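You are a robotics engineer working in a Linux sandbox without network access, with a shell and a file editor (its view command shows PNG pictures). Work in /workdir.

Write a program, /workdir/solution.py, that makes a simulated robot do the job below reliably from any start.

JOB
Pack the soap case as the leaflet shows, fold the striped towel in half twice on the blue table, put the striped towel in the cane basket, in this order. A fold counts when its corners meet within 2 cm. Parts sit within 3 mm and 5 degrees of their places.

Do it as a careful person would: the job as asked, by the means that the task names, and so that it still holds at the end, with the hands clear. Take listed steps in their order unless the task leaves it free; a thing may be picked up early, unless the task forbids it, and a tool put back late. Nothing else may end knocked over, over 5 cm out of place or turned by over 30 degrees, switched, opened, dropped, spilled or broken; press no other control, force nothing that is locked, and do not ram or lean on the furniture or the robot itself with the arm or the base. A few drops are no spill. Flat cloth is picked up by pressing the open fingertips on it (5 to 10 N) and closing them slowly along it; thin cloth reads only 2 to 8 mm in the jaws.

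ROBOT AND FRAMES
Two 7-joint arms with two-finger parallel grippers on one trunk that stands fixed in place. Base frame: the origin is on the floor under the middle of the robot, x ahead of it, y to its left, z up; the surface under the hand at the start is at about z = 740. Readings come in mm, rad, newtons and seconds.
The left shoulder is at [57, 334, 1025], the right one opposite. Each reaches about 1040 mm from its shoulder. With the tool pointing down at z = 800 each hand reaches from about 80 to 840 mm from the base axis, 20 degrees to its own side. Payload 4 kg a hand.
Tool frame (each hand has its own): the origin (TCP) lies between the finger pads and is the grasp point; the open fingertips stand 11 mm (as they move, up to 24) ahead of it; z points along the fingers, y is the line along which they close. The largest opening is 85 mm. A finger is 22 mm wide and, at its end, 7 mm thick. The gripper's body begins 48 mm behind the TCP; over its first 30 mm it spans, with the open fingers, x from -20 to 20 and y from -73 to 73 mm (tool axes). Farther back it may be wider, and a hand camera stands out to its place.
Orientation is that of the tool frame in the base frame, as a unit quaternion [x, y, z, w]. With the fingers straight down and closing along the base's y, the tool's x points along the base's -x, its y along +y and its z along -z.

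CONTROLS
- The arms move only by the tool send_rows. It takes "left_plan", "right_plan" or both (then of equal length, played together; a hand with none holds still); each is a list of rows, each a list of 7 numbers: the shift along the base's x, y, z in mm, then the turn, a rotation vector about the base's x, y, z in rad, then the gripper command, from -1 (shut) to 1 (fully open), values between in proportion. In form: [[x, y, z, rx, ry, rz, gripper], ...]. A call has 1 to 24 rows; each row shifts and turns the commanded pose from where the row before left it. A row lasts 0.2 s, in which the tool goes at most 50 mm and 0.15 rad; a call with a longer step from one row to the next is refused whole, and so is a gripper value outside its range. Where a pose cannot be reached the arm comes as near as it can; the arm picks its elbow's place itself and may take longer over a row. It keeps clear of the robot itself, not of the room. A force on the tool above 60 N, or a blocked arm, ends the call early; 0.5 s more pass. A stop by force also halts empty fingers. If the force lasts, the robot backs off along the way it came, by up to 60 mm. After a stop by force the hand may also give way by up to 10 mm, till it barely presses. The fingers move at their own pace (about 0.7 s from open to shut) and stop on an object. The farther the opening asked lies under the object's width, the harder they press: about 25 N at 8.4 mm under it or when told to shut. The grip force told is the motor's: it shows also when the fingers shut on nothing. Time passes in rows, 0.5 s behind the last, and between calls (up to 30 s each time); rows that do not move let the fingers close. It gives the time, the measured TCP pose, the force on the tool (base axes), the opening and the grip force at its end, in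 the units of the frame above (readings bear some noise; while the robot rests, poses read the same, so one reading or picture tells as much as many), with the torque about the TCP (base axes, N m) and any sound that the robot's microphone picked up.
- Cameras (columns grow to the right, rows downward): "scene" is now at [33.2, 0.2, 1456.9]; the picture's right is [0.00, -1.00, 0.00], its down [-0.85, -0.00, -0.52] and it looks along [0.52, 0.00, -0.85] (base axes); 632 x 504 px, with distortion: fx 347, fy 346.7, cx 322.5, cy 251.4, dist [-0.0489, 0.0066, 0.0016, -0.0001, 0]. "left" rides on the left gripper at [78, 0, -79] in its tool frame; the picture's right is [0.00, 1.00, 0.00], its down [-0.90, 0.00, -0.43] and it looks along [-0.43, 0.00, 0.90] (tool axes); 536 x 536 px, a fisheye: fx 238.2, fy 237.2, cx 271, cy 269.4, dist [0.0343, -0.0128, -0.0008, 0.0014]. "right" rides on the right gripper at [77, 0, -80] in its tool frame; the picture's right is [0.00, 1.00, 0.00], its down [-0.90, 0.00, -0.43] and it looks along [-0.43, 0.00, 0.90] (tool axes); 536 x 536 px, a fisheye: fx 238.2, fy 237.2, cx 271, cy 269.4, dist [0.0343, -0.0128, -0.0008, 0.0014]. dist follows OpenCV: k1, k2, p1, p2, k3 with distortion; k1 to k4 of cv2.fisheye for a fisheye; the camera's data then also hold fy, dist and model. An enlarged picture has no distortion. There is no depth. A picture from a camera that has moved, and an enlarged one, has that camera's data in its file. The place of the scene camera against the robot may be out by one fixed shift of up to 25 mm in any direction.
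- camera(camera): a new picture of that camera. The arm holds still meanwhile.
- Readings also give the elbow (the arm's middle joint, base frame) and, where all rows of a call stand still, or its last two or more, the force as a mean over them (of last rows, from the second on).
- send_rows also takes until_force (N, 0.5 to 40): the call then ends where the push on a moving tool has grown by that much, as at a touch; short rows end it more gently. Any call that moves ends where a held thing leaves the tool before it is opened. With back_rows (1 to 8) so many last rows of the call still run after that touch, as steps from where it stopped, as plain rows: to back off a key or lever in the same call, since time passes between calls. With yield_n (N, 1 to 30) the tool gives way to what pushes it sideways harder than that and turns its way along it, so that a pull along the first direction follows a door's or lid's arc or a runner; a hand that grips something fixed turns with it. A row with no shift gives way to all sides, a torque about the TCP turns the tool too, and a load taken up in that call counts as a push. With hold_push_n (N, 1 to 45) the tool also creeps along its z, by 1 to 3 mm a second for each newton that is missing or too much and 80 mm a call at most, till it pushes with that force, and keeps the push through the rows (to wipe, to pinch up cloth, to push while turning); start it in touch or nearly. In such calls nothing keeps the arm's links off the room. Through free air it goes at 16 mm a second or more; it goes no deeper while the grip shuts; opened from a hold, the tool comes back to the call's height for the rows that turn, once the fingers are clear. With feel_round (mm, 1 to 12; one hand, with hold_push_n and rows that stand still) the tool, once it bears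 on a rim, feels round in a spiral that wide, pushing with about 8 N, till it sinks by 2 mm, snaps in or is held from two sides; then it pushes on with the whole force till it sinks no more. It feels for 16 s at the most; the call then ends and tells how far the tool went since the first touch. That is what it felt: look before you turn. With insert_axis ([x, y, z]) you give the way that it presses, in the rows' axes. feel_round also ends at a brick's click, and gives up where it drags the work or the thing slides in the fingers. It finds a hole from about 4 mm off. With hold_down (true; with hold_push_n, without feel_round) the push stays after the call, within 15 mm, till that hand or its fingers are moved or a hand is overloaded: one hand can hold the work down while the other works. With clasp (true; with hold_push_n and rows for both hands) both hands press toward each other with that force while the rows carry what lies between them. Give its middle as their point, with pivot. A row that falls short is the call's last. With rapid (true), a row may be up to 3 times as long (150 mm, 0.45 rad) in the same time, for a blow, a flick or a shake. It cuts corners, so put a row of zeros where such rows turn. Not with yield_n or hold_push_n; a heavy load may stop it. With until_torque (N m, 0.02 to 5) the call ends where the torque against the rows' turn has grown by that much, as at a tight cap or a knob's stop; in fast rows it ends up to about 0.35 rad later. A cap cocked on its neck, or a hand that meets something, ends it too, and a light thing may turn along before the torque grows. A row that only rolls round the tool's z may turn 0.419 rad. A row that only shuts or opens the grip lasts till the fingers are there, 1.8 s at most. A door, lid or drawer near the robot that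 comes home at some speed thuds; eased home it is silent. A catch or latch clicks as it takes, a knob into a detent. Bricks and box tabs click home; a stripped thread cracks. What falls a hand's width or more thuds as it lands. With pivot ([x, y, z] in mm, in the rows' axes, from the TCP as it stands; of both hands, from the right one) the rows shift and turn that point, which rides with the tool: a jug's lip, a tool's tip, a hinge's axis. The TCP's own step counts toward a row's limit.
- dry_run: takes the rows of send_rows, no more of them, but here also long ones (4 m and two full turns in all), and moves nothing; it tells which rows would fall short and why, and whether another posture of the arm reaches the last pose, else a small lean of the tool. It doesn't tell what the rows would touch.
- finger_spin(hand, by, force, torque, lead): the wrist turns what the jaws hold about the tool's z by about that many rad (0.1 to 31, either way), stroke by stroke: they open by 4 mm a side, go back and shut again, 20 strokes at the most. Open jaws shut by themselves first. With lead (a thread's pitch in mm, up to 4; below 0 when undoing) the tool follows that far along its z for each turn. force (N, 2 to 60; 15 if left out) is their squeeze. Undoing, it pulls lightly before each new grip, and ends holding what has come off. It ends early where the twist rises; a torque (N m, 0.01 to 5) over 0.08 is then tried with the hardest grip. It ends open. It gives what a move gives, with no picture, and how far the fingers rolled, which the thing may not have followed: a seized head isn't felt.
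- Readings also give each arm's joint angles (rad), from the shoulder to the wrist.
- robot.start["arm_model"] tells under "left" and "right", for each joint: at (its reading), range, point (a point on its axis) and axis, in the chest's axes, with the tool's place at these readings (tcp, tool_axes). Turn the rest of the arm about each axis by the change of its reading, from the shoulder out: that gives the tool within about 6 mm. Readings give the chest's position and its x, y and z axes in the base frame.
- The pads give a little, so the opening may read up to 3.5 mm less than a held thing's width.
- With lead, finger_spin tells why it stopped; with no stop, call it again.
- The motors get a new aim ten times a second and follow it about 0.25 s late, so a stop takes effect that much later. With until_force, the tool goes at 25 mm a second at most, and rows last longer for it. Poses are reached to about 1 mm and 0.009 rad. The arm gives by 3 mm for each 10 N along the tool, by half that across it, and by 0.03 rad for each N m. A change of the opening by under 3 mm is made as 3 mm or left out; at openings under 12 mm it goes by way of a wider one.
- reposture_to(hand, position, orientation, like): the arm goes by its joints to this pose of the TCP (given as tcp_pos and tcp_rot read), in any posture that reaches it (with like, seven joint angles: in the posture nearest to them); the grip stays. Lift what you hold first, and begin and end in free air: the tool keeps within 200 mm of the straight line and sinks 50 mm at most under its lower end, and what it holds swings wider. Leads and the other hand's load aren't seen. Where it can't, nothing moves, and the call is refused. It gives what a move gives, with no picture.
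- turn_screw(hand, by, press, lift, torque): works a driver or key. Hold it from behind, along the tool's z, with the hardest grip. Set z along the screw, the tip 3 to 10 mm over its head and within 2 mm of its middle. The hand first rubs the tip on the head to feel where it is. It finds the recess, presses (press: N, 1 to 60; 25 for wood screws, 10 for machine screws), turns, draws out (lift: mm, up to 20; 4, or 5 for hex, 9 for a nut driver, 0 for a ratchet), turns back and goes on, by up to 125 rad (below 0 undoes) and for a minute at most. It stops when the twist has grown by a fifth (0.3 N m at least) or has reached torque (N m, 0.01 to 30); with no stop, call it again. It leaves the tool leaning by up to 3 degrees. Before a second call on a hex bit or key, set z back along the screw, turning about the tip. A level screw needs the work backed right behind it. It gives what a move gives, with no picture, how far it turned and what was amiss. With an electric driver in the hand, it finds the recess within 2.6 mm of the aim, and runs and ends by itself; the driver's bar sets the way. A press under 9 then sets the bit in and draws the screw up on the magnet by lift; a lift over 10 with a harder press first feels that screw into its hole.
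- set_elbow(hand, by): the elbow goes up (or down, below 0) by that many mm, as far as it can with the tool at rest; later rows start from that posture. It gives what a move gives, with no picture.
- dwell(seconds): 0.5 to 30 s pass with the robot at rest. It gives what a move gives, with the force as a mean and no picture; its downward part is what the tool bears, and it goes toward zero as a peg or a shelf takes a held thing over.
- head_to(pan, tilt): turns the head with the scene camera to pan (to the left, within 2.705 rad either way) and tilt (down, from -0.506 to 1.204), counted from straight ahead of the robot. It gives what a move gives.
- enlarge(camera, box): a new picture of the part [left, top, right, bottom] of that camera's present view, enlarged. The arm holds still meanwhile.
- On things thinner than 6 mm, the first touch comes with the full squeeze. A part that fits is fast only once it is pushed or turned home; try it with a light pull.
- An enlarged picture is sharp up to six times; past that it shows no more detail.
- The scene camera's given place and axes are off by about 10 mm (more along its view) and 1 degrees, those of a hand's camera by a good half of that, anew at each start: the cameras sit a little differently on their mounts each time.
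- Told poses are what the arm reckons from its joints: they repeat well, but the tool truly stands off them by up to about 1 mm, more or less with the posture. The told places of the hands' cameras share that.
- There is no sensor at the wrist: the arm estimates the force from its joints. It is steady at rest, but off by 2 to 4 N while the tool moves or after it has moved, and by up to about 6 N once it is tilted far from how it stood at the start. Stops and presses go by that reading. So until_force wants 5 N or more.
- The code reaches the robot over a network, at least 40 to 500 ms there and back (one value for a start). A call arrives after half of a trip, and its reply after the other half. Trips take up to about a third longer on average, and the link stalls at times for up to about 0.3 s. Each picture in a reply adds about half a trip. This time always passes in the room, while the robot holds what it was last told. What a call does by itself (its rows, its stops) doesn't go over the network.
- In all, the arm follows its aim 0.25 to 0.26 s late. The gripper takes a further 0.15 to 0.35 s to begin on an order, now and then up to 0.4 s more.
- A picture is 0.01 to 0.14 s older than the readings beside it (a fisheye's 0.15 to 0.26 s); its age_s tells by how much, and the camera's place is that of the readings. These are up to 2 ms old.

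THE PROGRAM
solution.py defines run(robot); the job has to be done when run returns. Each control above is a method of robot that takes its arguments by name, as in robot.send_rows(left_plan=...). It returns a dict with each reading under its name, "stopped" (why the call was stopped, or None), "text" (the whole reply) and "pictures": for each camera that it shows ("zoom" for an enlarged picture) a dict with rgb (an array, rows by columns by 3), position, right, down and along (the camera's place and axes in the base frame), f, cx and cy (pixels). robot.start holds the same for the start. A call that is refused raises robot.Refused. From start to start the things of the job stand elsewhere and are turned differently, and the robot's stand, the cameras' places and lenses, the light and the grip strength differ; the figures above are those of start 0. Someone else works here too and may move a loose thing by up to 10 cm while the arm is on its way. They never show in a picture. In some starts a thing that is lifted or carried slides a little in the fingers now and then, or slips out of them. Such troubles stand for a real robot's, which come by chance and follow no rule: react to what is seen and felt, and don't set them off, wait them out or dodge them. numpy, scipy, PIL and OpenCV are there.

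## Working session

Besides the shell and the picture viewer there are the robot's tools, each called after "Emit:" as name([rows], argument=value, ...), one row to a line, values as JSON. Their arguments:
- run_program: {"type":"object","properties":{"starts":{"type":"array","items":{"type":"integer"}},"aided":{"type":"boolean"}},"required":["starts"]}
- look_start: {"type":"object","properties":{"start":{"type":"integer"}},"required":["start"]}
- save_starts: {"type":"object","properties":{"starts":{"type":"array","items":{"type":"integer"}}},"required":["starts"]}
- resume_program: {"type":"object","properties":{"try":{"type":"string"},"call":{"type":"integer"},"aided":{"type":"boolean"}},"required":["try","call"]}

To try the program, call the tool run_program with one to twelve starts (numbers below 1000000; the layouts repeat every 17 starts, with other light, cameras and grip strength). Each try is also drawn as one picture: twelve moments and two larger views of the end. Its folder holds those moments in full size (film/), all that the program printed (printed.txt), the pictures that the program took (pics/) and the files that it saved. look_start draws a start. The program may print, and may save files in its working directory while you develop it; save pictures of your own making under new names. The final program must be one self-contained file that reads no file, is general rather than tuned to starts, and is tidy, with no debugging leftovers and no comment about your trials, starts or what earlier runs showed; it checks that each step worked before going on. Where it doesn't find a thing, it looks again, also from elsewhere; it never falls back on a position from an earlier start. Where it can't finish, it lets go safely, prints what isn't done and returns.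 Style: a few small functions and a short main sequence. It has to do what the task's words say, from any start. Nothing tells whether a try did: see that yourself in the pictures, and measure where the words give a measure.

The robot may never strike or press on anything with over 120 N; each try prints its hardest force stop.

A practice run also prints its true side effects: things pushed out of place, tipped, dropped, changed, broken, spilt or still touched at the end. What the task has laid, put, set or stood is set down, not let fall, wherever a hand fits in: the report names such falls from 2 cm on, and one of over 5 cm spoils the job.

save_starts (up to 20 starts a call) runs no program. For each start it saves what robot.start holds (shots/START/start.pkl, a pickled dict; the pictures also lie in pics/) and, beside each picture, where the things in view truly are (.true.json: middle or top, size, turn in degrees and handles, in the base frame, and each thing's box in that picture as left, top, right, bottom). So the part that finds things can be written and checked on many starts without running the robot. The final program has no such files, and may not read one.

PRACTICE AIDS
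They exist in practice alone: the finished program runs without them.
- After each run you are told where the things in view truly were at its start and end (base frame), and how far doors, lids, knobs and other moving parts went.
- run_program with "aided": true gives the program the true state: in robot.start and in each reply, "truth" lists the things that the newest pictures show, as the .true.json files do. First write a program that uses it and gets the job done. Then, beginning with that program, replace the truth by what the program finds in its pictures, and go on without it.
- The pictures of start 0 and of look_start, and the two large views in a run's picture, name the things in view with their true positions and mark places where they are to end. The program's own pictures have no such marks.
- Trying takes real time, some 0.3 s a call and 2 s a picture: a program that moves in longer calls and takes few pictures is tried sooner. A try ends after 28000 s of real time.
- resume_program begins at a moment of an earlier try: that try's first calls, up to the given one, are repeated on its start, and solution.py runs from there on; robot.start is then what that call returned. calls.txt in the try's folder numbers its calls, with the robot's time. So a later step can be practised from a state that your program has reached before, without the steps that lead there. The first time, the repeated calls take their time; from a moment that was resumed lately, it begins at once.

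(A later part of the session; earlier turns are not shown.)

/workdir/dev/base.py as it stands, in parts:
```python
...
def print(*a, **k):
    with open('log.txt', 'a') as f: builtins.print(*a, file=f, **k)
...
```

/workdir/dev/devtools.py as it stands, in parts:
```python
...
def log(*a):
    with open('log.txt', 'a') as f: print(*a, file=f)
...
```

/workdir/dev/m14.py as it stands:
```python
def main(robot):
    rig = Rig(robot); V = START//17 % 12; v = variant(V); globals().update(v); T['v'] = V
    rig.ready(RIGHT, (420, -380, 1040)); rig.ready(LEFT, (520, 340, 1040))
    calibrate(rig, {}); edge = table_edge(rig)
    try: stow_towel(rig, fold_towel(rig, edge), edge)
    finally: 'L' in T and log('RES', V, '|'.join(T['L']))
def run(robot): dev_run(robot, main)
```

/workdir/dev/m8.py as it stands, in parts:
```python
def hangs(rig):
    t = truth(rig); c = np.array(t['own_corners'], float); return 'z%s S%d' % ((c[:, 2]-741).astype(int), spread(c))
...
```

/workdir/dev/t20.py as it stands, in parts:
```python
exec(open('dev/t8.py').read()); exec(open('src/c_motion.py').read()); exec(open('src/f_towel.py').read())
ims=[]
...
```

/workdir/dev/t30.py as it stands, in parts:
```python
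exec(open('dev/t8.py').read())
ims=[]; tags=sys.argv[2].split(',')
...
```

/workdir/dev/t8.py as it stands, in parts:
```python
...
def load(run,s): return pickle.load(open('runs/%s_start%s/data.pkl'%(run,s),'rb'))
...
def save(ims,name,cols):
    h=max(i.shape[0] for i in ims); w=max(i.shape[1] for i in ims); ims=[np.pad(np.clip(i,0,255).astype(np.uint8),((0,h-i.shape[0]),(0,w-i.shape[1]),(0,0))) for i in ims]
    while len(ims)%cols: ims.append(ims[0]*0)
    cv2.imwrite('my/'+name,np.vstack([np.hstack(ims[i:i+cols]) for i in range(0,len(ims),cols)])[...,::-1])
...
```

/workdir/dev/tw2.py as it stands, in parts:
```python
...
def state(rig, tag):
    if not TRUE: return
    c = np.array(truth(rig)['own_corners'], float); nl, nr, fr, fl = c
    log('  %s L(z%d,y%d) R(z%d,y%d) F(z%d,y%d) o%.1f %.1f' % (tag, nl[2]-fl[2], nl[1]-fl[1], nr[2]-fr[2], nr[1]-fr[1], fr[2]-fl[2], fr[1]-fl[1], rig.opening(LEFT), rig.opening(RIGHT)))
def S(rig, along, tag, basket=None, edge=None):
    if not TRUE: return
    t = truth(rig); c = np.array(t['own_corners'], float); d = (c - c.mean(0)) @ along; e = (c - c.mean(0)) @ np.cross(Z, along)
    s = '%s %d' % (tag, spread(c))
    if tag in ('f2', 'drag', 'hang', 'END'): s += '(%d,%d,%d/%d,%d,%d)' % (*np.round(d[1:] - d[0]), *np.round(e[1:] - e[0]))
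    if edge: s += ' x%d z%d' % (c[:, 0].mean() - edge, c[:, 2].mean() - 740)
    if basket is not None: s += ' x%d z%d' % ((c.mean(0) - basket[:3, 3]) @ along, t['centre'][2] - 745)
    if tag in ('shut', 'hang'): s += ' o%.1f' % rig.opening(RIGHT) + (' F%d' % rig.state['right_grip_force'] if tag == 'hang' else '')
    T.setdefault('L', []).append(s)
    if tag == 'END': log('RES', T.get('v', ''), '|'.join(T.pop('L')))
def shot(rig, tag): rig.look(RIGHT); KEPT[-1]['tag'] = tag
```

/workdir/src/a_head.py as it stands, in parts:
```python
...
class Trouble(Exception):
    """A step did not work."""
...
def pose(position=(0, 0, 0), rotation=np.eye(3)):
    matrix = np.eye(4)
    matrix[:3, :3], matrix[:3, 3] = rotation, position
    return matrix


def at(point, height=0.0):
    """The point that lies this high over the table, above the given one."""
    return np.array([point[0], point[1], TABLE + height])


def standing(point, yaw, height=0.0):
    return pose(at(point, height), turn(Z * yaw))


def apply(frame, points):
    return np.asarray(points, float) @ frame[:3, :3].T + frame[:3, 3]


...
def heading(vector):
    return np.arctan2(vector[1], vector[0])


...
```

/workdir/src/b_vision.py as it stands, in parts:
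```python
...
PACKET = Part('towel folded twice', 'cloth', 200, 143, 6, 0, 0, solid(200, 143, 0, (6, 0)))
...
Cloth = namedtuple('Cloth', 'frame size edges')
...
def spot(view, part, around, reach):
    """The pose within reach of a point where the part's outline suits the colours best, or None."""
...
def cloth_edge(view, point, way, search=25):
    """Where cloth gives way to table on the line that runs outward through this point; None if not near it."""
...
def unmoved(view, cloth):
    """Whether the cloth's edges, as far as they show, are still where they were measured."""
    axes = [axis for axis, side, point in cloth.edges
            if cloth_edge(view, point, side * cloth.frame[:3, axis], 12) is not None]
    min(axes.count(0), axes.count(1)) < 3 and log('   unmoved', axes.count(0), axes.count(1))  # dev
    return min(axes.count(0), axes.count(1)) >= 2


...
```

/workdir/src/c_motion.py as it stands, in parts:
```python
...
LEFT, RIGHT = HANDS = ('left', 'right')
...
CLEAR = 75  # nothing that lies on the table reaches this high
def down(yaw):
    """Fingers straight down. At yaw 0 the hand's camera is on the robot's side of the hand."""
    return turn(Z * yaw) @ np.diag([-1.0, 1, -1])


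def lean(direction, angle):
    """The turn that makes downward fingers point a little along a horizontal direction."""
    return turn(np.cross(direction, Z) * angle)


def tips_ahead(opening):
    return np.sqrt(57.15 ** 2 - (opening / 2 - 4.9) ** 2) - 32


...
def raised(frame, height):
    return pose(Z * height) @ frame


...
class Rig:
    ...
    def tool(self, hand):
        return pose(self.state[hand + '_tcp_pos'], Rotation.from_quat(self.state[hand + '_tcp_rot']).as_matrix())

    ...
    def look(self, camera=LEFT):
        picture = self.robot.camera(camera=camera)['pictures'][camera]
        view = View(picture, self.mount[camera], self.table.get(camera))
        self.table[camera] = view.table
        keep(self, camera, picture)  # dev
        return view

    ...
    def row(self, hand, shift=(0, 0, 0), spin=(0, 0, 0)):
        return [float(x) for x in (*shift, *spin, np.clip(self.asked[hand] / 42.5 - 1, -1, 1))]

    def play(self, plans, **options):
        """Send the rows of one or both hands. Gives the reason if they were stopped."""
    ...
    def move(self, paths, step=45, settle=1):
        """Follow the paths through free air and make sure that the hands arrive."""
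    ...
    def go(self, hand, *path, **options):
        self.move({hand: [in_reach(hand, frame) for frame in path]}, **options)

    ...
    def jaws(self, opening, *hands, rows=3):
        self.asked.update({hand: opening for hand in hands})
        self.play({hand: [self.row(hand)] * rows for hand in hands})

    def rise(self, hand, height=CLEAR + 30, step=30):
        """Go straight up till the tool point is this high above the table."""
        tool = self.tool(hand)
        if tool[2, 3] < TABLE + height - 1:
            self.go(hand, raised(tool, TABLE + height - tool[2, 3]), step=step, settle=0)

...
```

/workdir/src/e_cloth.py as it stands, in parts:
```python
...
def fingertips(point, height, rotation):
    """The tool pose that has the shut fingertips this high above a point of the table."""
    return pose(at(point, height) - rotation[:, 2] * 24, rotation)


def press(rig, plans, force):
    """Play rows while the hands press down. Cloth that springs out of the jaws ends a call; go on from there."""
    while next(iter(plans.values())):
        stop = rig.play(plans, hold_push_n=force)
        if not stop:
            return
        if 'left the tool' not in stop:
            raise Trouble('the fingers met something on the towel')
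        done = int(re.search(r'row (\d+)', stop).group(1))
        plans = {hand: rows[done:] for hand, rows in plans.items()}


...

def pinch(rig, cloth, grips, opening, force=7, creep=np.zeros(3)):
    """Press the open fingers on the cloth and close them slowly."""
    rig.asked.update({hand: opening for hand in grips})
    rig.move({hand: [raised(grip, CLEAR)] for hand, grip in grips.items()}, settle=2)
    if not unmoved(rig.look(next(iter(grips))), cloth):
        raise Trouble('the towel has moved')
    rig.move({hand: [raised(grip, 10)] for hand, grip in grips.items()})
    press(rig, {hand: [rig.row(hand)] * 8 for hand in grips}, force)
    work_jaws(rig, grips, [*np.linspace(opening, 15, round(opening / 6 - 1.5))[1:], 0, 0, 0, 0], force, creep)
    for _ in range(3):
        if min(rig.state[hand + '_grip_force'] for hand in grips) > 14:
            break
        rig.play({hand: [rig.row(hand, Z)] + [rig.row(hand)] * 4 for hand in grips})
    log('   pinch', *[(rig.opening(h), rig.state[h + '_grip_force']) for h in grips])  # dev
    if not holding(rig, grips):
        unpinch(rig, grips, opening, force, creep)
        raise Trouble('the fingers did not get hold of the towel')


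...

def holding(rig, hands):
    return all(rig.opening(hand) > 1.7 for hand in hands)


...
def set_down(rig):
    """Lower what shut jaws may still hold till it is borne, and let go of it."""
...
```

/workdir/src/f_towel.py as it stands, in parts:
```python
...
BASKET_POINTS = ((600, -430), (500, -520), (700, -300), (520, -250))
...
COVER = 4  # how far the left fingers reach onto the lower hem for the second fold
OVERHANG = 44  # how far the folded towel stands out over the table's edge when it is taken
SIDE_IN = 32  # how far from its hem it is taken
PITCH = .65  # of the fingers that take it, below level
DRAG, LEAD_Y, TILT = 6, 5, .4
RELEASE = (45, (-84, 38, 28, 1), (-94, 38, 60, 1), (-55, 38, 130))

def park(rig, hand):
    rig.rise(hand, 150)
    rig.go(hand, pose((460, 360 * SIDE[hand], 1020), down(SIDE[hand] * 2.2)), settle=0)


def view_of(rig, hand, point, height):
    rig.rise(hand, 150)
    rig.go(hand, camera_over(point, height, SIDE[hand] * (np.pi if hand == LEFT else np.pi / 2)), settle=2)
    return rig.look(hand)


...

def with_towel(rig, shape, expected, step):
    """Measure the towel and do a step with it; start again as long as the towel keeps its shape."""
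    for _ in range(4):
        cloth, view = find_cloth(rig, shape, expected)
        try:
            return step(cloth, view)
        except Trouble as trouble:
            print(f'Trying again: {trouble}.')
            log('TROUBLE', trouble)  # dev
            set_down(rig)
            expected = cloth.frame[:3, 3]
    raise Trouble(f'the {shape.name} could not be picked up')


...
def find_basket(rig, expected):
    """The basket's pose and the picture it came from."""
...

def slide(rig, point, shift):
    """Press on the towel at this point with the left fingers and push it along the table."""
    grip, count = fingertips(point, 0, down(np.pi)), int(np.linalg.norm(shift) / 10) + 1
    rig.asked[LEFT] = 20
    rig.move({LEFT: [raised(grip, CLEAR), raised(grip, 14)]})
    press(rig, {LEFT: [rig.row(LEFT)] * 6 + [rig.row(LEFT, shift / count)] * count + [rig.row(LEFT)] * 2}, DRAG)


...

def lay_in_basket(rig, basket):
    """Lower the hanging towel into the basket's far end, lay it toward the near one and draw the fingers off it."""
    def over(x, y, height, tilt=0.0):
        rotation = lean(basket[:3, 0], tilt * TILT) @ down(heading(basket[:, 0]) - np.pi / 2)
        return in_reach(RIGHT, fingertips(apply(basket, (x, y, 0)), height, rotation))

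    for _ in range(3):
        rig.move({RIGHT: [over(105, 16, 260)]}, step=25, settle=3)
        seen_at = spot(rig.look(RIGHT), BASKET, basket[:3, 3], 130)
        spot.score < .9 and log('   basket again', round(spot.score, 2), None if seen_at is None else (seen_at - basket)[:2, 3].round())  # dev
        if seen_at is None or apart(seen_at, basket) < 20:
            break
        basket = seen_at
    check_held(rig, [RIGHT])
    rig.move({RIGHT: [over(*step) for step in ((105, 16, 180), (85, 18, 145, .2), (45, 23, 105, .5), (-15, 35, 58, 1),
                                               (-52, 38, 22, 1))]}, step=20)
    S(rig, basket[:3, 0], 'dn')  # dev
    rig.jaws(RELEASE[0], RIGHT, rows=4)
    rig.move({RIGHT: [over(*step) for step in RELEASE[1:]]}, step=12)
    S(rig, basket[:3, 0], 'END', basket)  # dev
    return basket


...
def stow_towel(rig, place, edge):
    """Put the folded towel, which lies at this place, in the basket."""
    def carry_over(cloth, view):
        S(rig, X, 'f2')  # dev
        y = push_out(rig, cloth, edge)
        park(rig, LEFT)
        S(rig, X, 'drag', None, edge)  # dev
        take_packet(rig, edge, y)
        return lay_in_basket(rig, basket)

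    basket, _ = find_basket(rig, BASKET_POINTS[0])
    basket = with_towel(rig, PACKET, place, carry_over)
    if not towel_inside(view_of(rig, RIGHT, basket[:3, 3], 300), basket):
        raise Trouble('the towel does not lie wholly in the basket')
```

Emit:
run_program(starts=[5310,5332,5338,5357,5376,5394,5413,5431,5449,5467,5486,5504], aided=true)

```text
start 5310: the program ran to its end; ended at 197 s after 82 calls; force stops 0; side effects: none; picture: runs/066_start5310/film.png
truly, at the start (base frame, mm): copper soap case middle [564.0, 241.0, 756.0], turned -85.0 degrees; soap strainer middle [410.0, 264.0, 761.0], turned -81.0 degrees; laurel soap middle [720.0, 509.0, 757.0], turned 87.0 degrees; rose soap middle [678.0, 423.0, 757.0], turned 146.0 degrees; pumice stone middle [522.0, 394.0, 757.0], turned 14.0 degrees; henna pot middle [439.0, 457.0, 757.0], turned 161.0 degrees; copper case lid middle [727.0, 264.0, 769.0], turned -77.0 degrees; striped towel middle [563.0, -69.0, 741.0], its own corners [[407.0, 130.0, 741.0], [433.0, -270.0, 741.0], [710.0, -263.0, 741.0], [685.0, 137.0, 741.0]], 100% lying open; blue table top [700.0, -20.0, 740.0], turned -90.0 degrees; hamam basket top [618.0, -430.0, 745.0], turned -64.0 degrees
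truly, at the end (base frame, mm): copper soap case middle [564.0, 241.0, 756.0], turned -85.0 degrees; soap strainer middle [410.0, 264.0, 761.0], turned -81.0 degrees; striped towel middle [620.0, -427.0, 750.0], its own corners [[502.0, -407.0, 746.0], [512.0, -408.0, 750.0], [506.0, -405.0, 748.0], [508.0, -413.0, 748.0]], 27% lying open; hamam basket top [618.0, -430.0, 745.0], turned -64.0 degrees; cane basket middle [618.0, -430.0, 760.0], turned -64.0 degrees

start 5332: the program ran to its end; ended at 174 s after 80 calls; force stops 0; side effects: none; picture: runs/066_start5332/film.png
truly, at the start (base frame, mm): copper soap case middle [589.0, 248.0, 756.0], turned -75.0 degrees; soap strainer middle [430.0, 254.0, 761.0], turned -122.0 degrees; laurel soap middle [397.0, 443.0, 757.0], turned -2.0 degrees; rose soap middle [580.0, 443.0, 757.0], turned -36.0 degrees; pumice stone middle [678.0, 500.0, 757.0], turned -173.0 degrees; henna pot middle [515.0, 385.0, 757.0], turned -86.0 degrees; copper case lid middle [729.0, 295.0, 769.0], turned 95.0 degrees; striped towel middle [579.0, -69.0, 741.0], its own corners [[418.0, 126.0, 741.0], [455.0, -274.0, 741.0], [731.0, -259.0, 741.0], [693.0, 139.0, 741.0]], 100% lying open; blue table top [700.0, -20.0, 740.0], turned -90.0 degrees; hamam basket top [614.0, -440.0, 745.0], turned -117.0 degrees; cane basket middle [614.0, -440.0, 760.0], turned -117.0 degrees
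truly, at the end (base frame, mm): copper soap case middle [589.0, 248.0, 756.0], turned -75.0 degrees; soap strainer middle [430.0, 254.0, 761.0], turned -122.0 degrees; laurel soap middle [397.0, 443.0, 757.0], turned -2.0 degrees; striped towel middle [630.0, -451.0, 752.0], its own corners [[581.0, -340.0, 746.0], [581.0, -355.0, 751.0], [581.0, -348.0, 749.0], [576.0, -353.0, 748.0]], 26% lying open; hamam basket top [622.0, -444.0, 745.0], turned -120.0 degrees; cane basket middle [622.0, -444.0, 760.0], turned -120.0 degrees

start 5338: the program ran to its end; ended at 207 s after 85 calls; force stops 0; side effects: none; picture: runs/066_start5338/film.png
truly, at the start (base frame, mm): copper soap case middle [551.0, 253.0, 756.0], turned -86.0 degrees; soap strainer middle [434.0, 226.0, 761.0], turned -87.0 degrees; laurel soap middle [609.0, 496.0, 757.0], turned 88.0 degrees; rose soap middle [688.0, 474.0, 757.0], turned 161.0 degrees; pumice stone middle [716.0, 380.0, 757.0], turned -65.0 degrees; henna pot middle [366.0, 207.0, 757.0], turned 81.0 degrees; copper case lid middle [733.0, 247.0, 769.0], turned -90.0 degrees; striped towel middle [547.0, -65.0, 741.0], its own corners [[410.0, 145.0, 748.0], [401.0, -255.0, 741.0], [678.0, -270.0, 741.0], [686.0, 131.0, 741.0]], 100% lying open; blue table top [700.0, -20.0, 740.0], turned -90.0 degrees; hamam basket top [604.0, -418.0, 745.0], turned -89.0 degrees; cane basket middle [604.0, -418.0, 760.0], turned -89.0 degrees
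truly, at the end (base frame, mm): copper soap case middle [592.0, 301.0, 756.0], turned -83.0 degrees; soap strainer middle [434.0, 226.0, 761.0], turned -87.0 degrees; henna pot middle [366.0, 207.0, 757.0], turned 81.0 degrees; striped towel middle [610.0, -402.0, 752.0], its own corners [[506.0, -346.0, 747.0], [512.0, -356.0, 751.0], [508.0, -350.0, 748.0], [509.0, -359.0, 748.0]], 26% lying open; hamam basket top [604.0, -418.0, 745.0], turned -89.0 degrees; cane basket middle [604.0, -418.0, 760.0], turned -89.0 degrees

start 5357: the program ran to its end; ended at 181 s after 84 calls; force stops 0; side effects: none; picture: runs/066_start5357/film.png
truly, at the start (base frame, mm): copper soap case middle [592.0, 217.0, 756.0], turned -88.0 degrees; soap strainer middle [460.0, 210.0, 761.0], turned -83.0 degrees; laurel soap middle [662.0, 382.0, 757.0], turned -109.0 degrees; rose soap middle [531.0, 424.0, 757.0], turned -54.0 degrees; pumice stone middle [444.0, 364.0, 757.0], turned 18.0 degrees; henna pot middle [701.0, 439.0, 757.0], turned 90.0 degrees; copper case lid middle [752.0, 269.0, 769.0], turned -87.0 degrees; striped towel middle [599.0, -119.0, 741.0], its own corners [[448.0, 84.0, 741.0], [464.0, -317.0, 741.0], [742.0, -316.0, 741.0], [725.0, 84.0, 741.0]], 100% lying open; blue table top [750.0, -70.0, 740.0], turned -90.0 degrees; hamam basket top [655.0, -466.0, 745.0], turned -82.0 degrees
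truly, at the end (base frame, mm): copper soap case middle [592.0, 217.0, 756.0], turned -88.0 degrees; soap strainer middle [460.0, 210.0, 761.0], turned -83.0 degrees; rose soap middle [531.0, 424.0, 757.0], turned -54.0 degrees; pumice stone middle [444.0, 364.0, 757.0], turned 18.0 degrees; striped towel middle [634.0, -461.0, 751.0], its own corners [[530.0, -411.0, 746.0], [529.0, -423.0, 751.0], [526.0, -417.0, 749.0], [529.0, -418.0, 747.0]], 27% lying open; hamam basket top [628.0, -467.0, 745.0], turned -80.0 degrees; cane basket middle [628.0, -467.0, 760.0], turned -80.0 degrees

start 5376: the program ran to its end; ended at 252 s after 98 calls; force stops 0; side effects: none; picture: runs/066_start5376/film.png
truly, at the start (base frame, mm): copper soap case middle [604.0, 452.0, 756.0], turned -171.0 degrees; soap strainer middle [535.0, 155.0, 761.0], turned 7.0 degrees; laurel soap middle [531.0, 298.0, 757.0], turned -133.0 degrees; rose soap middle [756.0, 441.0, 757.0], turned 122.0 degrees; pumice stone middle [808.0, 344.0, 757.0], turned -121.0 degrees; henna pot middle [732.0, 341.0, 757.0], turned 23.0 degrees; copper case lid middle [719.0, 194.0, 769.0], turned 88.0 degrees; striped towel middle [620.0, -111.0, 741.0], its own corners [[466.0, 90.0, 741.0], [488.0, -311.0, 741.0], [765.0, -306.0, 741.0], [743.0, 95.0, 741.0]], 100% lying open; blue table top [750.0, -70.0, 740.0], turned -90.0 degrees; hamam basket top [683.0, -460.0, 745.0], turned -87.0 degrees; cane basket middle [683.0, -460.0, 760.0], turned -87.0 degrees
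truly, at the end (base frame, mm): copper soap case middle [604.0, 452.0, 756.0], turned -171.0 degrees; soap strainer middle [511.0, 205.0, 761.0], turned 8.0 degrees; laurel soap middle [531.0, 298.0, 757.0], turned -133.0 degrees; copper case lid middle [719.0, 194.0, 769.0], turned 88.0 degrees; striped towel middle [691.0, -458.0, 750.0], its own corners [[593.0, -389.0, 746.0], [599.0, -398.0, 751.0], [596.0, -391.0, 749.0], [595.0, -398.0, 748.0]], 27% lying open; hamam basket top [682.0, -460.0, 745.0], turned -87.0 degrees; cane basket middle [682.0, -460.0, 760.0], turned -87.0 degrees

start 5394: the program ran to its end; ended at 178 s after 88 calls; force stops 0; side effects: none; picture: runs/066_start5394/film.png
truly, at the start (base frame, mm): copper soap case middle [550.0, 194.0, 756.0], turned 87.0 degrees; soap strainer middle [416.0, 240.0, 761.0], turned -97.0 degrees; laurel soap middle [443.0, 425.0, 757.0], turned -107.0 degrees; rose soap middle [628.0, 340.0, 757.0], turned -164.0 degrees; pumice stone middle [716.0, 350.0, 757.0], turned -43.0 degrees; henna pot middle [512.0, 373.0, 757.0], turned 172.0 degrees; copper case lid middle [685.0, 169.0, 769.0], turned -70.0 degrees; striped towel middle [536.0, -146.0, 741.0], its own corners [[374.0, 48.0, 741.0], [412.0, -351.0, 741.0], [689.0, -335.0, 741.0], [649.0, 63.0, 741.0]], 100% lying open; blue table top [700.0, -120.0, 740.0], turned -90.0 degrees; hamam basket top [624.0, -521.0, 745.0], turned -67.0 degrees
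truly, at the end (base frame, mm): copper soap case middle [550.0, 194.0, 756.0], turned 87.0 degrees; soap strainer middle [416.0, 240.0, 761.0], turned -97.0 degrees; laurel soap middle [443.0, 425.0, 757.0], turned -107.0 degrees; copper case lid middle [685.0, 169.0, 769.0], turned -70.0 degrees; striped towel middle [613.0, -517.0, 752.0], its own corners [[496.0, -501.0, 746.0], [503.0, -500.0, 750.0], [497.0, -496.0, 748.0], [502.0, -508.0, 748.0]], 27% lying open; hamam basket top [601.0, -529.0, 745.0], turned -65.0 degrees; cane basket middle [601.0, -529.0, 760.0], turned -65.0 degrees

start 5413: the program ran to its end; ended at 195 s after 85 calls; force stops 0; side effects: none; picture: runs/066_start5413/film.png
truly, at the start (base frame, mm): copper soap case middle [597.0, 360.0, 756.0], turned -86.0 degrees; soap strainer middle [479.0, 360.0, 761.0], turned -109.0 degrees; laurel soap middle [562.0, 544.0, 757.0], turned 179.0 degrees; rose soap middle [734.0, 557.0, 757.0], turned 60.0 degrees; pumice stone middle [445.0, 528.0, 757.0], turned 8.0 degrees; henna pot middle [625.0, 554.0, 757.0], turned -151.0 degrees; copper case lid middle [732.0, 356.0, 769.0], turned -109.0 degrees; striped towel middle [600.0, 1.0, 741.0], its own corners [[441.0, 198.0, 741.0], [473.0, -202.0, 741.0], [750.0, -190.0, 741.0], [718.0, 209.0, 741.0]], 100% lying open; blue table top [750.0, 30.0, 740.0], turned -90.0 degrees; hamam basket top [680.0, -337.0, 745.0], turned -94.0 degrees
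truly, at the end (base frame, mm): copper soap case middle [597.0, 360.0, 756.0], turned -86.0 degrees; soap strainer middle [479.0, 360.0, 761.0], turned -109.0 degrees; pumice stone middle [445.0, 528.0, 757.0], turned 8.0 degrees; copper case lid middle [732.0, 356.0, 769.0], turned -109.0 degrees; striped towel middle [695.0, -338.0, 751.0], its own corners [[604.0, -266.0, 746.0], [604.0, -273.0, 751.0], [604.0, -266.0, 749.0], [602.0, -276.0, 747.0]], 27% lying open; hamam basket top [680.0, -337.0, 745.0], turned -94.0 degrees; cane basket middle [680.0, -337.0, 760.0], turned -94.0 degrees

start 5431: the program ran to its end; ended at 214 s after 89 calls; force stops 0; side effects: none; picture: runs/066_start5431/film.png
truly, at the start (base frame, mm): copper soap case middle [539.0, 154.0, 756.0], turned -87.0 degrees; soap strainer middle [435.0, 165.0, 761.0], turned -97.0 degrees; laurel soap middle [749.0, 412.0, 757.0], turned -21.0 degrees; rose soap middle [605.0, 386.0, 757.0], turned 101.0 degrees; pumice stone middle [540.0, 321.0, 757.0], turned -22.0 degrees; henna pot middle [666.0, 334.0, 757.0], turned 7.0 degrees; copper case lid middle [674.0, 178.0, 769.0], turned -83.0 degrees; striped towel middle [560.0, -150.0, 741.0], its own corners [[393.0, 40.0, 741.0], [441.0, -358.0, 741.0], [718.0, -335.0, 741.0], [669.0, 62.0, 741.0]], 100% lying open; blue table top [700.0, -120.0, 740.0], turned -90.0 degrees; hamam basket top [580.0, -533.0, 745.0], turned -73.0 degrees; cane basket middle [580.0, -533.0, 760.0], turned -73.0 degrees; leaflet middle [882.0, 112.0, 873.0], turned -97.0 degrees
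truly, at the end (base frame, mm): copper soap case middle [539.0, 154.0, 756.0], turned -87.0 degrees; soap strainer middle [435.0, 165.0, 761.0], turned -97.0 degrees; pumice stone middle [540.0, 321.0, 757.0], turned -22.0 degrees; copper case lid middle [674.0, 178.0, 769.0], turned -83.0 degrees; striped towel middle [593.0, -528.0, 750.0], its own corners [[481.0, -497.0, 746.0], [486.0, -497.0, 751.0], [481.0, -492.0, 749.0], [485.0, -503.0, 748.0]], 27% lying open; hamam basket top [580.0, -533.0, 745.0], turned -73.0 degrees; cane basket middle [580.0, -533.0, 760.0], turned -73.0 degrees

start 5449: the program ran to its end; ended at 169 s after 83 calls; force stops 0; side effects: none; picture: runs/066_start5449/film.png
truly, at the start (base frame, mm): copper soap case middle [604.0, 203.0, 756.0], turned -99.0 degrees; soap strainer middle [486.0, 213.0, 761.0], turned -100.0 degrees; laurel soap middle [537.0, 351.0, 757.0], turned -83.0 degrees; rose soap middle [580.0, 443.0, 757.0], turned 174.0 degrees; pumice stone middle [673.0, 423.0, 757.0], turned 94.0 degrees; henna pot middle [474.0, 421.0, 757.0], turned -168.0 degrees; copper case lid middle [751.0, 197.0, 769.0], turned -70.0 degrees; striped towel middle [649.0, -118.0, 741.0], its own corners [[498.0, 85.0, 741.0], [514.0, -316.0, 741.0], [791.0, -316.0, 741.0], [775.0, 85.0, 741.0]], 100% lying open; blue table top [750.0, -70.0, 740.0], turned -90.0 degrees; hamam basket top [635.0, -458.0, 745.0], turned -76.0 degrees; cane basket middle [635.0, -458.0, 760.0], turned -76.0 degrees
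truly, at the end (base frame, mm): copper soap case middle [604.0, 203.0, 756.0], turned -99.0 degrees; soap strainer middle [486.0, 213.0, 761.0], turned -100.0 degrees; laurel soap middle [537.0, 351.0, 757.0], turned -83.0 degrees; henna pot middle [474.0, 421.0, 757.0], turned -168.0 degrees; copper case lid middle [751.0, 197.0, 769.0], turned -70.0 degrees; striped towel middle [644.0, -453.0, 752.0], its own corners [[529.0, -413.0, 746.0], [542.0, -420.0, 751.0], [538.0, -413.0, 749.0], [534.0, -423.0, 748.0]], 26% lying open; hamam basket top [635.0, -458.0, 745.0], turned -76.0 degrees; cane basket middle [635.0, -458.0, 760.0], turned -76.0 degrees

start 5467: the program ran to its end; ended at 199 s after 86 calls; force stops 0; side effects: none; picture: runs/066_start5467/film.png
truly, at the start (base frame, mm): copper soap case middle [564.0, 225.0, 756.0], turned -99.0 degrees; soap strainer middle [462.0, 183.0, 761.0], turned -91.0 degrees; laurel soap middle [552.0, 416.0, 757.0], turned 91.0 degrees; rose soap middle [751.0, 453.0, 757.0], turned -118.0 degrees; pumice stone middle [632.0, 416.0, 757.0], turned -154.0 degrees; henna pot middle [432.0, 358.0, 757.0], turned 63.0 degrees; copper case lid middle [709.0, 248.0, 769.0], turned -86.0 degrees; striped towel middle [600.0, -112.0, 741.0], its own corners [[462.0, 100.0, 741.0], [453.0, -301.0, 741.0], [730.0, -318.0, 741.0], [739.0, 83.0, 741.0]], 100% lying open; blue table top [700.0, -70.0, 740.0], turned -90.0 degrees; hamam basket top [562.0, -476.0, 745.0], turned -104.0 degrees; cane basket middle [562.0, -476.0, 760.0], turned -104.0 degrees
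truly, at the end (base frame, mm): copper soap case middle [564.0, 225.0, 756.0], turned -99.0 degrees; soap strainer middle [462.0, 183.0, 761.0], turned -91.0 degrees; henna pot middle [432.0, 358.0, 757.0], turned 63.0 degrees; striped towel middle [548.0, -463.0, 750.0], its own corners [[463.0, -379.0, 746.0], [469.0, -386.0, 751.0], [466.0, -380.0, 748.0], [464.0, -389.0, 748.0]], 26% lying open; hamam basket top [539.0, -467.0, 745.0], turned -102.0 degrees; cane basket middle [539.0, -467.0, 760.0], turned -102.0 degrees

start 5486: the program ran to its end; ended at 197 s after 86 calls; force stops 0; side effects: none; picture: runs/066_start5486/film.png
truly, at the start (base frame, mm): copper soap case middle [562.0, 268.0, 756.0], turned -88.0 degrees; soap strainer middle [438.0, 326.0, 761.0], turned -87.0 degrees; laurel soap middle [561.0, 397.0, 757.0], turned -87.0 degrees; rose soap middle [515.0, 510.0, 757.0], turned -37.0 degrees; pumice stone middle [653.0, 438.0, 757.0], turned -3.0 degrees; henna pot middle [718.0, 460.0, 757.0], turned -87.0 degrees; copper case lid middle [671.0, 265.0, 769.0], turned -89.0 degrees; striped towel middle [604.0, -62.0, 741.0], its own corners [[438.0, 128.0, 741.0], [485.0, -270.0, 741.0], [761.0, -248.0, 741.0], [714.0, 150.0, 741.0]], 100% lying open; blue table top [700.0, -20.0, 740.0], turned -90.0 degrees; hamam basket top [653.0, -433.0, 745.0], turned -103.0 degrees
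truly, at the end (base frame, mm): copper soap case middle [562.0, 268.0, 756.0], turned -88.0 degrees; soap strainer middle [438.0, 326.0, 761.0], turned -87.0 degrees; copper case lid middle [671.0, 265.0, 769.0], turned -89.0 degrees; striped towel middle [644.0, -431.0, 750.0], its own corners [[565.0, -346.0, 746.0], [563.0, -352.0, 751.0], [563.0, -346.0, 749.0], [562.0, -354.0, 747.0]], 27% lying open; hamam basket top [641.0, -428.0, 745.0], turned -103.0 degrees; cane basket middle [641.0, -428.0, 760.0], turned -103.0 degrees

start 5504: the program ran to its end; ended at 223 s after 95 calls; force stops 0; side effects: none; picture: runs/066_start5504/film.png
truly, at the start (base frame, mm): copper soap case middle [553.0, 304.0, 756.0], turned -85.0 degrees; soap strainer middle [430.0, 349.0, 761.0], turned -88.0 degrees; laurel soap middle [608.0, 453.0, 757.0], turned 169.0 degrees; rose soap middle [679.0, 470.0, 757.0], turned -117.0 degrees; pumice stone middle [594.0, 539.0, 757.0], turned -21.0 degrees; henna pot middle [511.0, 464.0, 757.0], turned 57.0 degrees; copper case lid middle [670.0, 315.0, 769.0], turned -90.0 degrees; striped towel middle [594.0, -16.0, 741.0], its own corners [[430.0, 176.0, 741.0], [473.0, -223.0, 741.0], [749.0, -203.0, 741.0], [706.0, 195.0, 741.0]], 100% lying open; blue table top [700.0, 30.0, 740.0], turned -90.0 degrees; hamam basket top [562.0, -390.0, 745.0], turned -71.0 degrees
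truly, at the end (base frame, mm): copper soap case middle [553.0, 304.0, 756.0], turned -85.0 degrees; soap strainer middle [461.0, 293.0, 761.0], turned -87.0 degrees; copper case lid middle [670.0, 315.0, 769.0], turned -90.0 degrees; striped towel middle [543.0, -383.0, 751.0], its own corners [[427.0, -357.0, 746.0], [435.0, -359.0, 751.0], [430.0, -354.0, 749.0], [432.0, -361.0, 748.0]], 27% lying open; hamam basket top [534.0, -397.0, 745.0], turned -70.0 degrees; cane basket middle [534.0, -397.0, 760.0], turned -70.0 degrees
```

```bash
cd /workdir; for d in runs/066_start*; do echo "${d##*start} $(grep -h "RES\|dev_run\|WHY\|stop\|TROUBLE\|overhang\|turned\|again\|inside" $d/log.txt | tr '\n' ' ' | tr -s ' '| cut -c1-400)"; done
```

```text
5310  turned 0.05 overhang 41 RES 0 f2 10(3,3,2/-7,0,-10)|drag 11(1,1,1/-6,1,-8) x-37 z-9|shut 10 o4.4|hang 9(7,7,5/-4,2,-7) o4.4 F28|dn 9|END 11(9,4,3/-5,0,-8) x-85 z5 inside 0.77 0 
5332  turned 0.00 overhang 35 RES 1 f2 14(1,1,0/-13,-6,-13)|drag 15(0,1,1/-14,-6,-13) x-31 z-6|shut 15 o4.4|hang 15(6,5,4/-14,-6,-13) o4.4 F28|dn 16|END 16(8,4,2/-13,-7,-14) x-86 z7 inside 0.74 0 
5338  turned 0.06 overhang 42 RES 2 f2 14(0,1,1/-13,-4,-11)|drag 16(-6,-5,-4/-13,-4,-12) x-26 z-24|shut 29 o4.8|hang 27(10,10,8/-15,-7,-17) o4.8 F22|dn 29|END 13(6,2,3/-10,-4,-13) x-99 z7 inside 0.8 0 
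5357  turned 0.02 overhang 41 RES 3 f2 15(0,-1,0/-14,-5,-8)|drag 17(-2,-2,0/-15,-6,-8) x-26 z-22|shut 22 o5.5|hang 19(4,2,1/-12,-5,-7) o4.0 F40|dn 20|END 13(-2,-5,-2/-12,-6,-7) x-117 z6 inside 0.73 0 
5376  turned 0.05 overhang 39 RES 4 f2 11(0,0,-1/-10,-3,-9)|drag 13(-1,-1,-1/-11,-3,-10) x-33 z-15|shut 12 o4.0|hang 11(6,6,4/-9,-2,-9) o4.0 F35|dn 13|END 12(6,3,2/-9,-2,-9) x-88 z5 inside 0.73 0 
5394  turned 0.03 overhang 40 RES 5 f2 12(2,2,1/-4,4,-8)|drag 15(-2,-3,1/-3,4,-8) x-34 z-13|shut 13 o3.9|hang 13(5,5,3/-2,6,-7) o3.9 F30|dn 14|END 13(7,3,3/-2,4,-9) x-110 z7 inside 0.8 0 
5413  turned 0.02 overhang 38 RES 6 f2 10(0,2,0/-7,1,-9)|drag 11(-1,0,0/-8,0,-10) x-28 z-17|shut 17 o5.2|hang 11(5,3,2/-5,3,-8) o5.2 F4|dn 13|END 10(1,0,-1/-7,0,-10) x-87 z6 inside 0.76 0 
5431  turned 0.04 overhang 39 RES 7 f2 14(-1,0,2/-3,7,-7)|drag 13(-2,-1,1/-4,6,-7) x-30 z-12|shut 13 o4.3|hang 13(4,3,2/-2,7,-6) o4.3 F32|dn 13|END 12(5,2,2/-2,5,-7) x-84 z5 inside 0.75 0 
5449  turned 0.04 overhang 39 RES 8 f2 12(2,3,1/-11,-1,-10)|drag 13(0,2,0/-11,-1,-10) x-33 z-7|shut 14 o4.3|hang 13(6,5,4/-11,-1,-10) o4.1 F31|dn 15|END 16(11,9,3/-10,-2,-11) x-88 z7 inside 0.78 0 
5467  turned 0.03 overhang 40 WHY every row is in reach RES 9 f2 10(2,2,0/-5,3,-7)|drag 11(-1,0,0/-5,3,-7) x-31 z-14|shut 10 o4.1|hang 9(5,4,3/-6,2,-7) o4.1 F34|dn 10|END 10(7,3,3/-6,0,-10) x-111 z5 inside 0.79 0 
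5486  turned 0.06 overhang 40 RES 10 f2 10(2,2,1/-6,2,-8)|drag 11(-3,-2,-1/-6,2,-8) x-28 z-19|shut 20 o4.5|hang 15(10,8,6/-3,4,-5) o4.5 F23|dn 17|END 9(-1,-2,-1/-6,0,-8) x-97 z5 inside 0.74 0 
5504  turned 0.05 overhang 39 RES 11 f2 8(0,1,0/-5,3,-5)|drag 9(-2,-1,0/-6,3,-5) x-28 z-17|shut 11 o4.0|hang 10(6,5,3/-5,4,-4) o4.0 F30|dn 9|END 10(7,4,4/-4,2,-5) x-113 z6 inside 0.76 0 
```

```bash
cd /workdir
cat > dev/t31.py <<'E'
exec(open('dev/t8.py').read())
ims=[]; tag=sys.argv[2]
for s in sys.argv[3:]:
    K=[k for k in load(sys.argv[1],s) if tag in k['tag']]
    im=K[-1]['pic']['rgb'][150:480,90:450].copy(); cv2.putText(im,s,(5,15),0,.5,(255,255,0),1); ims.append(im)
save(ims,'a1.png',4)
E
python3 dev/t31.py 066 under 5338 5357 5413 5486 5310 5332 5449 5504; grep -n "right_plan" runs/066_start5413/calls.txt | tail -12 | cut -c1-150; tail -14 runs/066_start5413/calls.txt | cut -c1-150
```

```text
72 166.7 s send_rows
73 166.9 s camera
74 171.8 s send_rows
75 172.0 s camera
76 177.2 s send_rows
77 177.4 s camera
78 183.2 s send_rows
79 183.4 s camera
80 185.8 s send_rows
81 189.5 s send_rows
82 189.7 s camera
83 191.8 s send_rows
84 192.0 s camera
85 195.0 s head_to
```

View /workdir/my/a1.png

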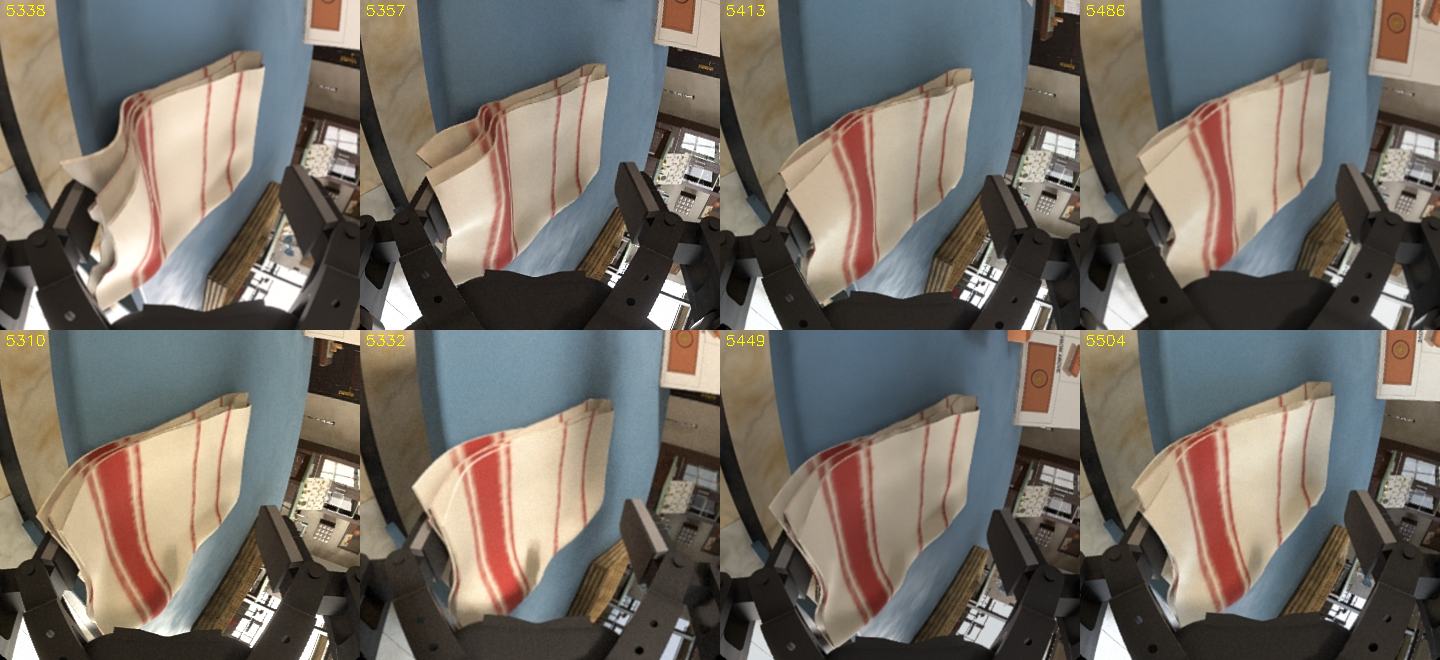

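```bash
cd /workdir; grep -n "^Cloth\|^Part" src/*.py; python3 - <<'E'
s=open('src/e_cloth.py').read()
old=s[s.index('def pinch('):s.index("    press(rig, {hand: [rig.row(hand)] * 8")]
new='''def check_unmoved(rig, hand, cloth):
    if not unmoved(rig.look(hand), cloth):
        raise Trouble('the towel has moved')


def pinch(rig, cloth, grips, opening):
    """Press the open fingers on the cloth and close them slowly."""
    rig.asked.update({hand: opening for hand in grips})
    rig.move({hand: [raised(grip, CLEAR)] for hand, grip in grips.items()}, settle=2)
    check_unmoved(rig, LEFT, cloth)
    rig.move({hand: [raised(grip, 10)] for hand, grip in grips.items()})
'''
s=s.replace(old,new)
a=s.index('def press('); b=s.index('def check_unmoved')
s=s[:a]+'''def press(rig, plans):
    """Play rows while the hands press down. Cloth that springs out of the jaws ends a call; go on from there."""
    while next(iter(plans.values())):
        stop = rig.play(plans, hold_push_n=7)
        if not stop:
            return
        if 'left the tool' not in stop:
            raise Trouble('the fingers met something on the towel')
        done = int(re.search(r'row (\\d+)', stop).group(1))
        plans = {hand: rows[done:] for hand, rows in plans.items()}


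def work_jaws(rig, openings):
    """Take the jaws of both hands through these openings while they press down."""
    plans = {hand: [] for hand in HANDS}
    for opening, hand in product(openings, HANDS):
        rig.asked[hand] = opening
        plans[hand].append(rig.row(hand))
    press(rig, plans)


'''+s[b:]
a=s.index("    press(rig, {hand: [rig.row(hand)] * 8"); b=s.index('def holding')
s=s[:a]+'''    work_jaws(rig, [opening] * 8)
    work_jaws(rig, [*np.linspace(opening, 15, round(opening / 6 - 1.5))[1:], 0, 0, 0, 0])
    for _ in range(3):
        if min(rig.state[hand + '_grip_force'] for hand in grips) > 14:
            break
        rig.play({hand: [rig.row(hand, Z)] + [rig.row(hand)] * 4 for hand in grips})
    log('   pinch', *[(rig.opening(h), rig.state[h + '_grip_force']) for h in grips])  # dev
    if not holding(rig, grips):
        work_jaws(rig, [0] * 5)
        work_jaws(rig, [*np.linspace(16, opening, round(opening / 8 - 1)), opening, opening])
        raise Trouble('the fingers did not get hold of the towel')


'''+s[b:]
open('src/e_cloth.py','w').write(s)

s=open('src/f_towel.py').read()
a=s.index('def slide('); b=s.index('def lay_in_basket')
s=s[:a]+'''def slide(rig, point, goal, cloth=None):
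    """Press on the towel at this point with the left fingers and push it along the table."""
    grip, count = fingertips(point, 0, down(np.pi)), int(np.linalg.norm(goal - point) / 10) + 1
    rig.asked[LEFT] = 20
    rig.move({LEFT: [raised(grip, CLEAR)]}, settle=2)
    if cloth:
        check_unmoved(rig, LEFT, cloth)
    rig.move({LEFT: [raised(grip, 14)]})
    press(rig, {LEFT: [rig.row(LEFT)] * 6 + [rig.row(LEFT, (goal - point) / count)] * count + [rig.row(LEFT)] * 2})
    rig.rise(LEFT)


def fit_overhanging(rig, middle, size):
    """Measure the folded towel by its hem and its closed end, since its open end hangs over the table's edge."""
    view = view_of(rig, LEFT, middle + X * 35, 260)
    hem = [cloth_edge(view, at(middle + X * x + Y * size[1] / 2, 5), Y, 30) for x in (-25, 60)]
    if all(point is not None for point in hem):
        frame = standing(hem[1], heading(hem[1] - hem[0]), 5)
        end = [cloth_edge(view, apply(frame, (size[0] / 2 - 60, y, 0)), frame[:3, 0], 35) for y in (-20, -45)]
        if all(point is not None for point in end):
            length = np.mean(np.subtract(end, hem[1]) @ frame[:3, 0])
            edges = [(0, 1, point) for point in end] + [(1, 1, point) for point in hem]
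            return Cloth(frame @ pose((length - size[0] / 2, -size[1] / 2, -5)), size, edges)
    raise Trouble('the towel did not slide to its place')


def grip_point(cloth):
    """The point of the folded towel's open end, beside its four corners, by which it is carried."""
    return apply(cloth.frame, (-cloth.size[0] / 2, cloth.size[1] / 2 - 32, 0))


def push_out(rig, cloth, edge):
    """Slide the folded towel till its open end stands out over the table's edge. Gives it as it then lies."""
    lead = np.array([OVERHANG + 20 - cloth.size[0] / 2, 5, 0])
    for _ in range(3):
        point = apply(cloth.frame, lead)
        goal = at((edge + 20, np.clip(point[1], -70, 60)))
        slide(rig, point, goal, cloth)
        cloth = fit_overhanging(rig, goal - lead, cloth.size)
        log('   overhang %.0f turned %.2f' % (edge - grip_point(cloth)[0], heading(cloth.frame[:, 0])))  # dev
        if edge - grip_point(cloth)[0] > OVERHANG - 11:
            return cloth
    raise Trouble('the towel does not slide')


def take_packet(rig, cloth, edge):
    """Bring one finger under the end that stands out, shut the jaws on its faces and lift till the towel hangs."""
    def pitched(pitch):
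        return lean(X, np.pi / 2 - pitch) @ down(-np.pi / 2)

    def lower_tip(x, height, pitch=.65, opening=85):
        return pose(at((edge + x, y), height), pitched(pitch)) @ pose((0, opening / 2, -tips_ahead(opening)))

    y, rig.asked[RIGHT] = grip_point(cloth)[1], 85
    rig.go(RIGHT, pose(at((edge + 60, y), 140), down(-np.pi / 2)), settle=2)
    check_unmoved(rig, RIGHT, cloth)
    rig.move({RIGHT: [lower_tip(*step) for step in ((-40, 60), (-60, 20), (-60, -42))]}, step=30, settle=0)
    rig.move({RIGHT: [lower_tip(*step) for step in ((-7, -44), (-8, -28), (-14, -12), (-7, 3, PITCH))]}, step=12)
    shot(rig, 'under')  # dev
    rows = []
    for opening in range(75, 10, -10):
        rig.asked[RIGHT] = opening
        rows.append(rig.row(RIGHT, (lower_tip(0, 0, PITCH, opening) - lower_tip(0, 0, PITCH, opening + 10))[:3, 3]))
    rig.play({RIGHT: rows})
    rig.jaws(0, RIGHT, rows=4)
    S(rig, X, 'shut')  # dev
    if rig.opening(RIGHT) < FOUR_LAYERS:
        rig.jaws(40, RIGHT)
        rig.go(RIGHT, pose((-40, 0, 20)) @ rig.tool(RIGHT), step=15)
        raise Trouble('the fingers did not get all four layers')
    rig.move({RIGHT: [fingertips((edge + x, y), height, pitched(pitch)) for x, height, pitch
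                      in ((5, 45, PITCH), (45, 115, 1.1), (100, 175, 1.4), (115, 260, np.pi / 2))]}, step=20, settle=2)
    S(rig, X, 'hang')  # dev


'''+s[b:]
s=s.replace("""OVERHANG = 44  # how far the folded towel stands out over the table's edge when it is taken
SIDE_IN = 32  # how far from its hem it is taken
PITCH = .65  # of the fingers that take it, below level
DRAG, LEAD_Y, TILT = 6, 5, .4
""","""OVERHANG = 40  # how far the folded towel is pushed out over the table's edge to be taken by its faces
PITCH = .65  # of the fingers that shut on it, below level
FOUR_LAYERS = 3.4  # the least opening that they read then
TILT = .3
""")
a=s.index("    def carry_over(cloth, view):"); b=s.index("    basket, _ = find_basket(rig, BASKET_POINTS[0])")
s=s[:a]+'''    def carry_over(cloth, view):
        S(rig, X, 'f2')  # dev
        try:
            cloth = push_out(rig, cloth, edge)
            park(rig, LEFT)
            S(rig, X, 'drag', None, edge)  # dev
            take_packet(rig, cloth, edge)
        except Trouble:
            set_down(rig)
            park(rig, RIGHT)
            point = at((edge + 30, cloth.frame[1, 3]))
            slide(rig, point + X * 90, point + X * 160)
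            raise
        return lay_in_basket(rig, basket)

'''+s[b:]
open('src/f_towel.py','w').write(s)
E
sed -i "s/    if tag in ('shut', 'hang'): .*/    if tag in ('shut', 'hang', 'dn'): s += ' o%.1f F%d' % (rig.opening(RIGHT), rig.state['right_grip_force'])/; s/if tag in ('f2', 'drag', 'hang', 'END')/if tag in ('f2', 'END')/" dev/tw2.py
grep -h "TROUBLE\|pinch\|hang\|fold\|seen\|unmoved" runs/063_start4985/log.txt | cut -c1-200
```

```text
src/b_vision.py:5:Part = namedtuple('Part', 'name colour length width top span tips hull')
src/b_vision.py:34:Cloth = namedtuple('Cloth', 'frame size edges')
   pinch (2.4, 42.7) (2.4, 43.0)
  76 fold1 NL(-1,208,1) NR(-5,-195,1) FR(0,-205,0) FL(6,192,0) top 16 S 413
   pinch (2.0, 43.0) (0.0, 34.9)
TROUBLE the fingers did not get hold of the towel
  seen  once 1.24 size [142. 400.] n16
TROUBLE the towel's middle stripe does not show
  seen  once 1.24 size [142. 400.] n16
   pinch (2.4, 42.9) (4.4, 4.8)
  hang L(z8,y25) R(z22,y22) F(z-4,y-5) o2.4 2.7
  163 fold2 NL(4,8,0) NR(10,11,0) FR(-10,-7,2) FL(-4,-12,1) top 28 S 27
   pinch (12.8, 39.1)
  204 hang3 NL(3,4,174) NR(3,10,189) FR(-4,-4,169) FL(-1,-10,168) top 221 S 30
```

```bash
cd /workdir; python3 - <<'E'
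s=open('src/f_towel.py').read()
s=s.replace('''            set_down(rig)
            park(rig, RIGHT)
            point = at((edge + 30, cloth.frame[1, 3]))
            slide(rig, point + X * 90, point + X * 160)
            raise
''','''            set_down(rig)
            push_back(rig, cloth.frame[:3, 3], edge)
            raise
''')
s=s.replace('''def take_packet(''','''def push_back(rig, expected, edge):
    """Slide the folded towel wholly onto the table again, if it lies at the edge."""
    park(rig, RIGHT)
    frame = spot(view_of(rig, LEFT, expected, 300), PACKET, at(expected), 220)
    if frame is not None and frame[0, 3] - edge < PACKET.length / 2 + 15:
        slide(rig, frame[:3, 3] + X * 45, frame[:3, 3] + X * 125)


def take_packet(''')
open('src/f_towel.py','w').write(s)
E
cat > dev/t32.py <<'E'
exec(open('dev/t8.py').read())
D=load('063','4985'); ims=[]
for i,k in enumerate(D):
    if k['cam']=='left' and 'with_towel' in k['tag'] or 'second' in k['tag']:
        print(i,k['tag'],round(k['time']))
        if 70<k['time']<175:
            im=k['pic']['rgb'][20:420,40:500].copy(); cv2.putText(im,'%d'%k['time'],(5,15),0,.5,(255,255,0),1); ims.append(im)
save(ims,'a1.png',3)
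E
python3 dev/t32.py | tr '\n' ';'; grep -l "did not get hold" runs/05[6-9]_*/log.txt runs/06*/log.txt runs/06*/printed.txt | tr '\n' ' '; ls -d runs/05[6-9]_* runs/06[0-6]_* | wc -l
```

```text
5 view_of/find_cloth/with_towel 44;6 view_of/find_cloth/with_towel 47;8 view_of/find_cloth/with_towel 83;9 pinch/pinch/second_fold 89;10 view_of/find_cloth/with_towel 114;11 view_of/find_cloth/with_towel 117;12 pinch/pinch/second_fold 123;16 view_of/find_cloth/with_towel 182;runs/058_start4128/log.txt runs/063_start4985/log.txt runs/063_start4985/printed.txt 113
```

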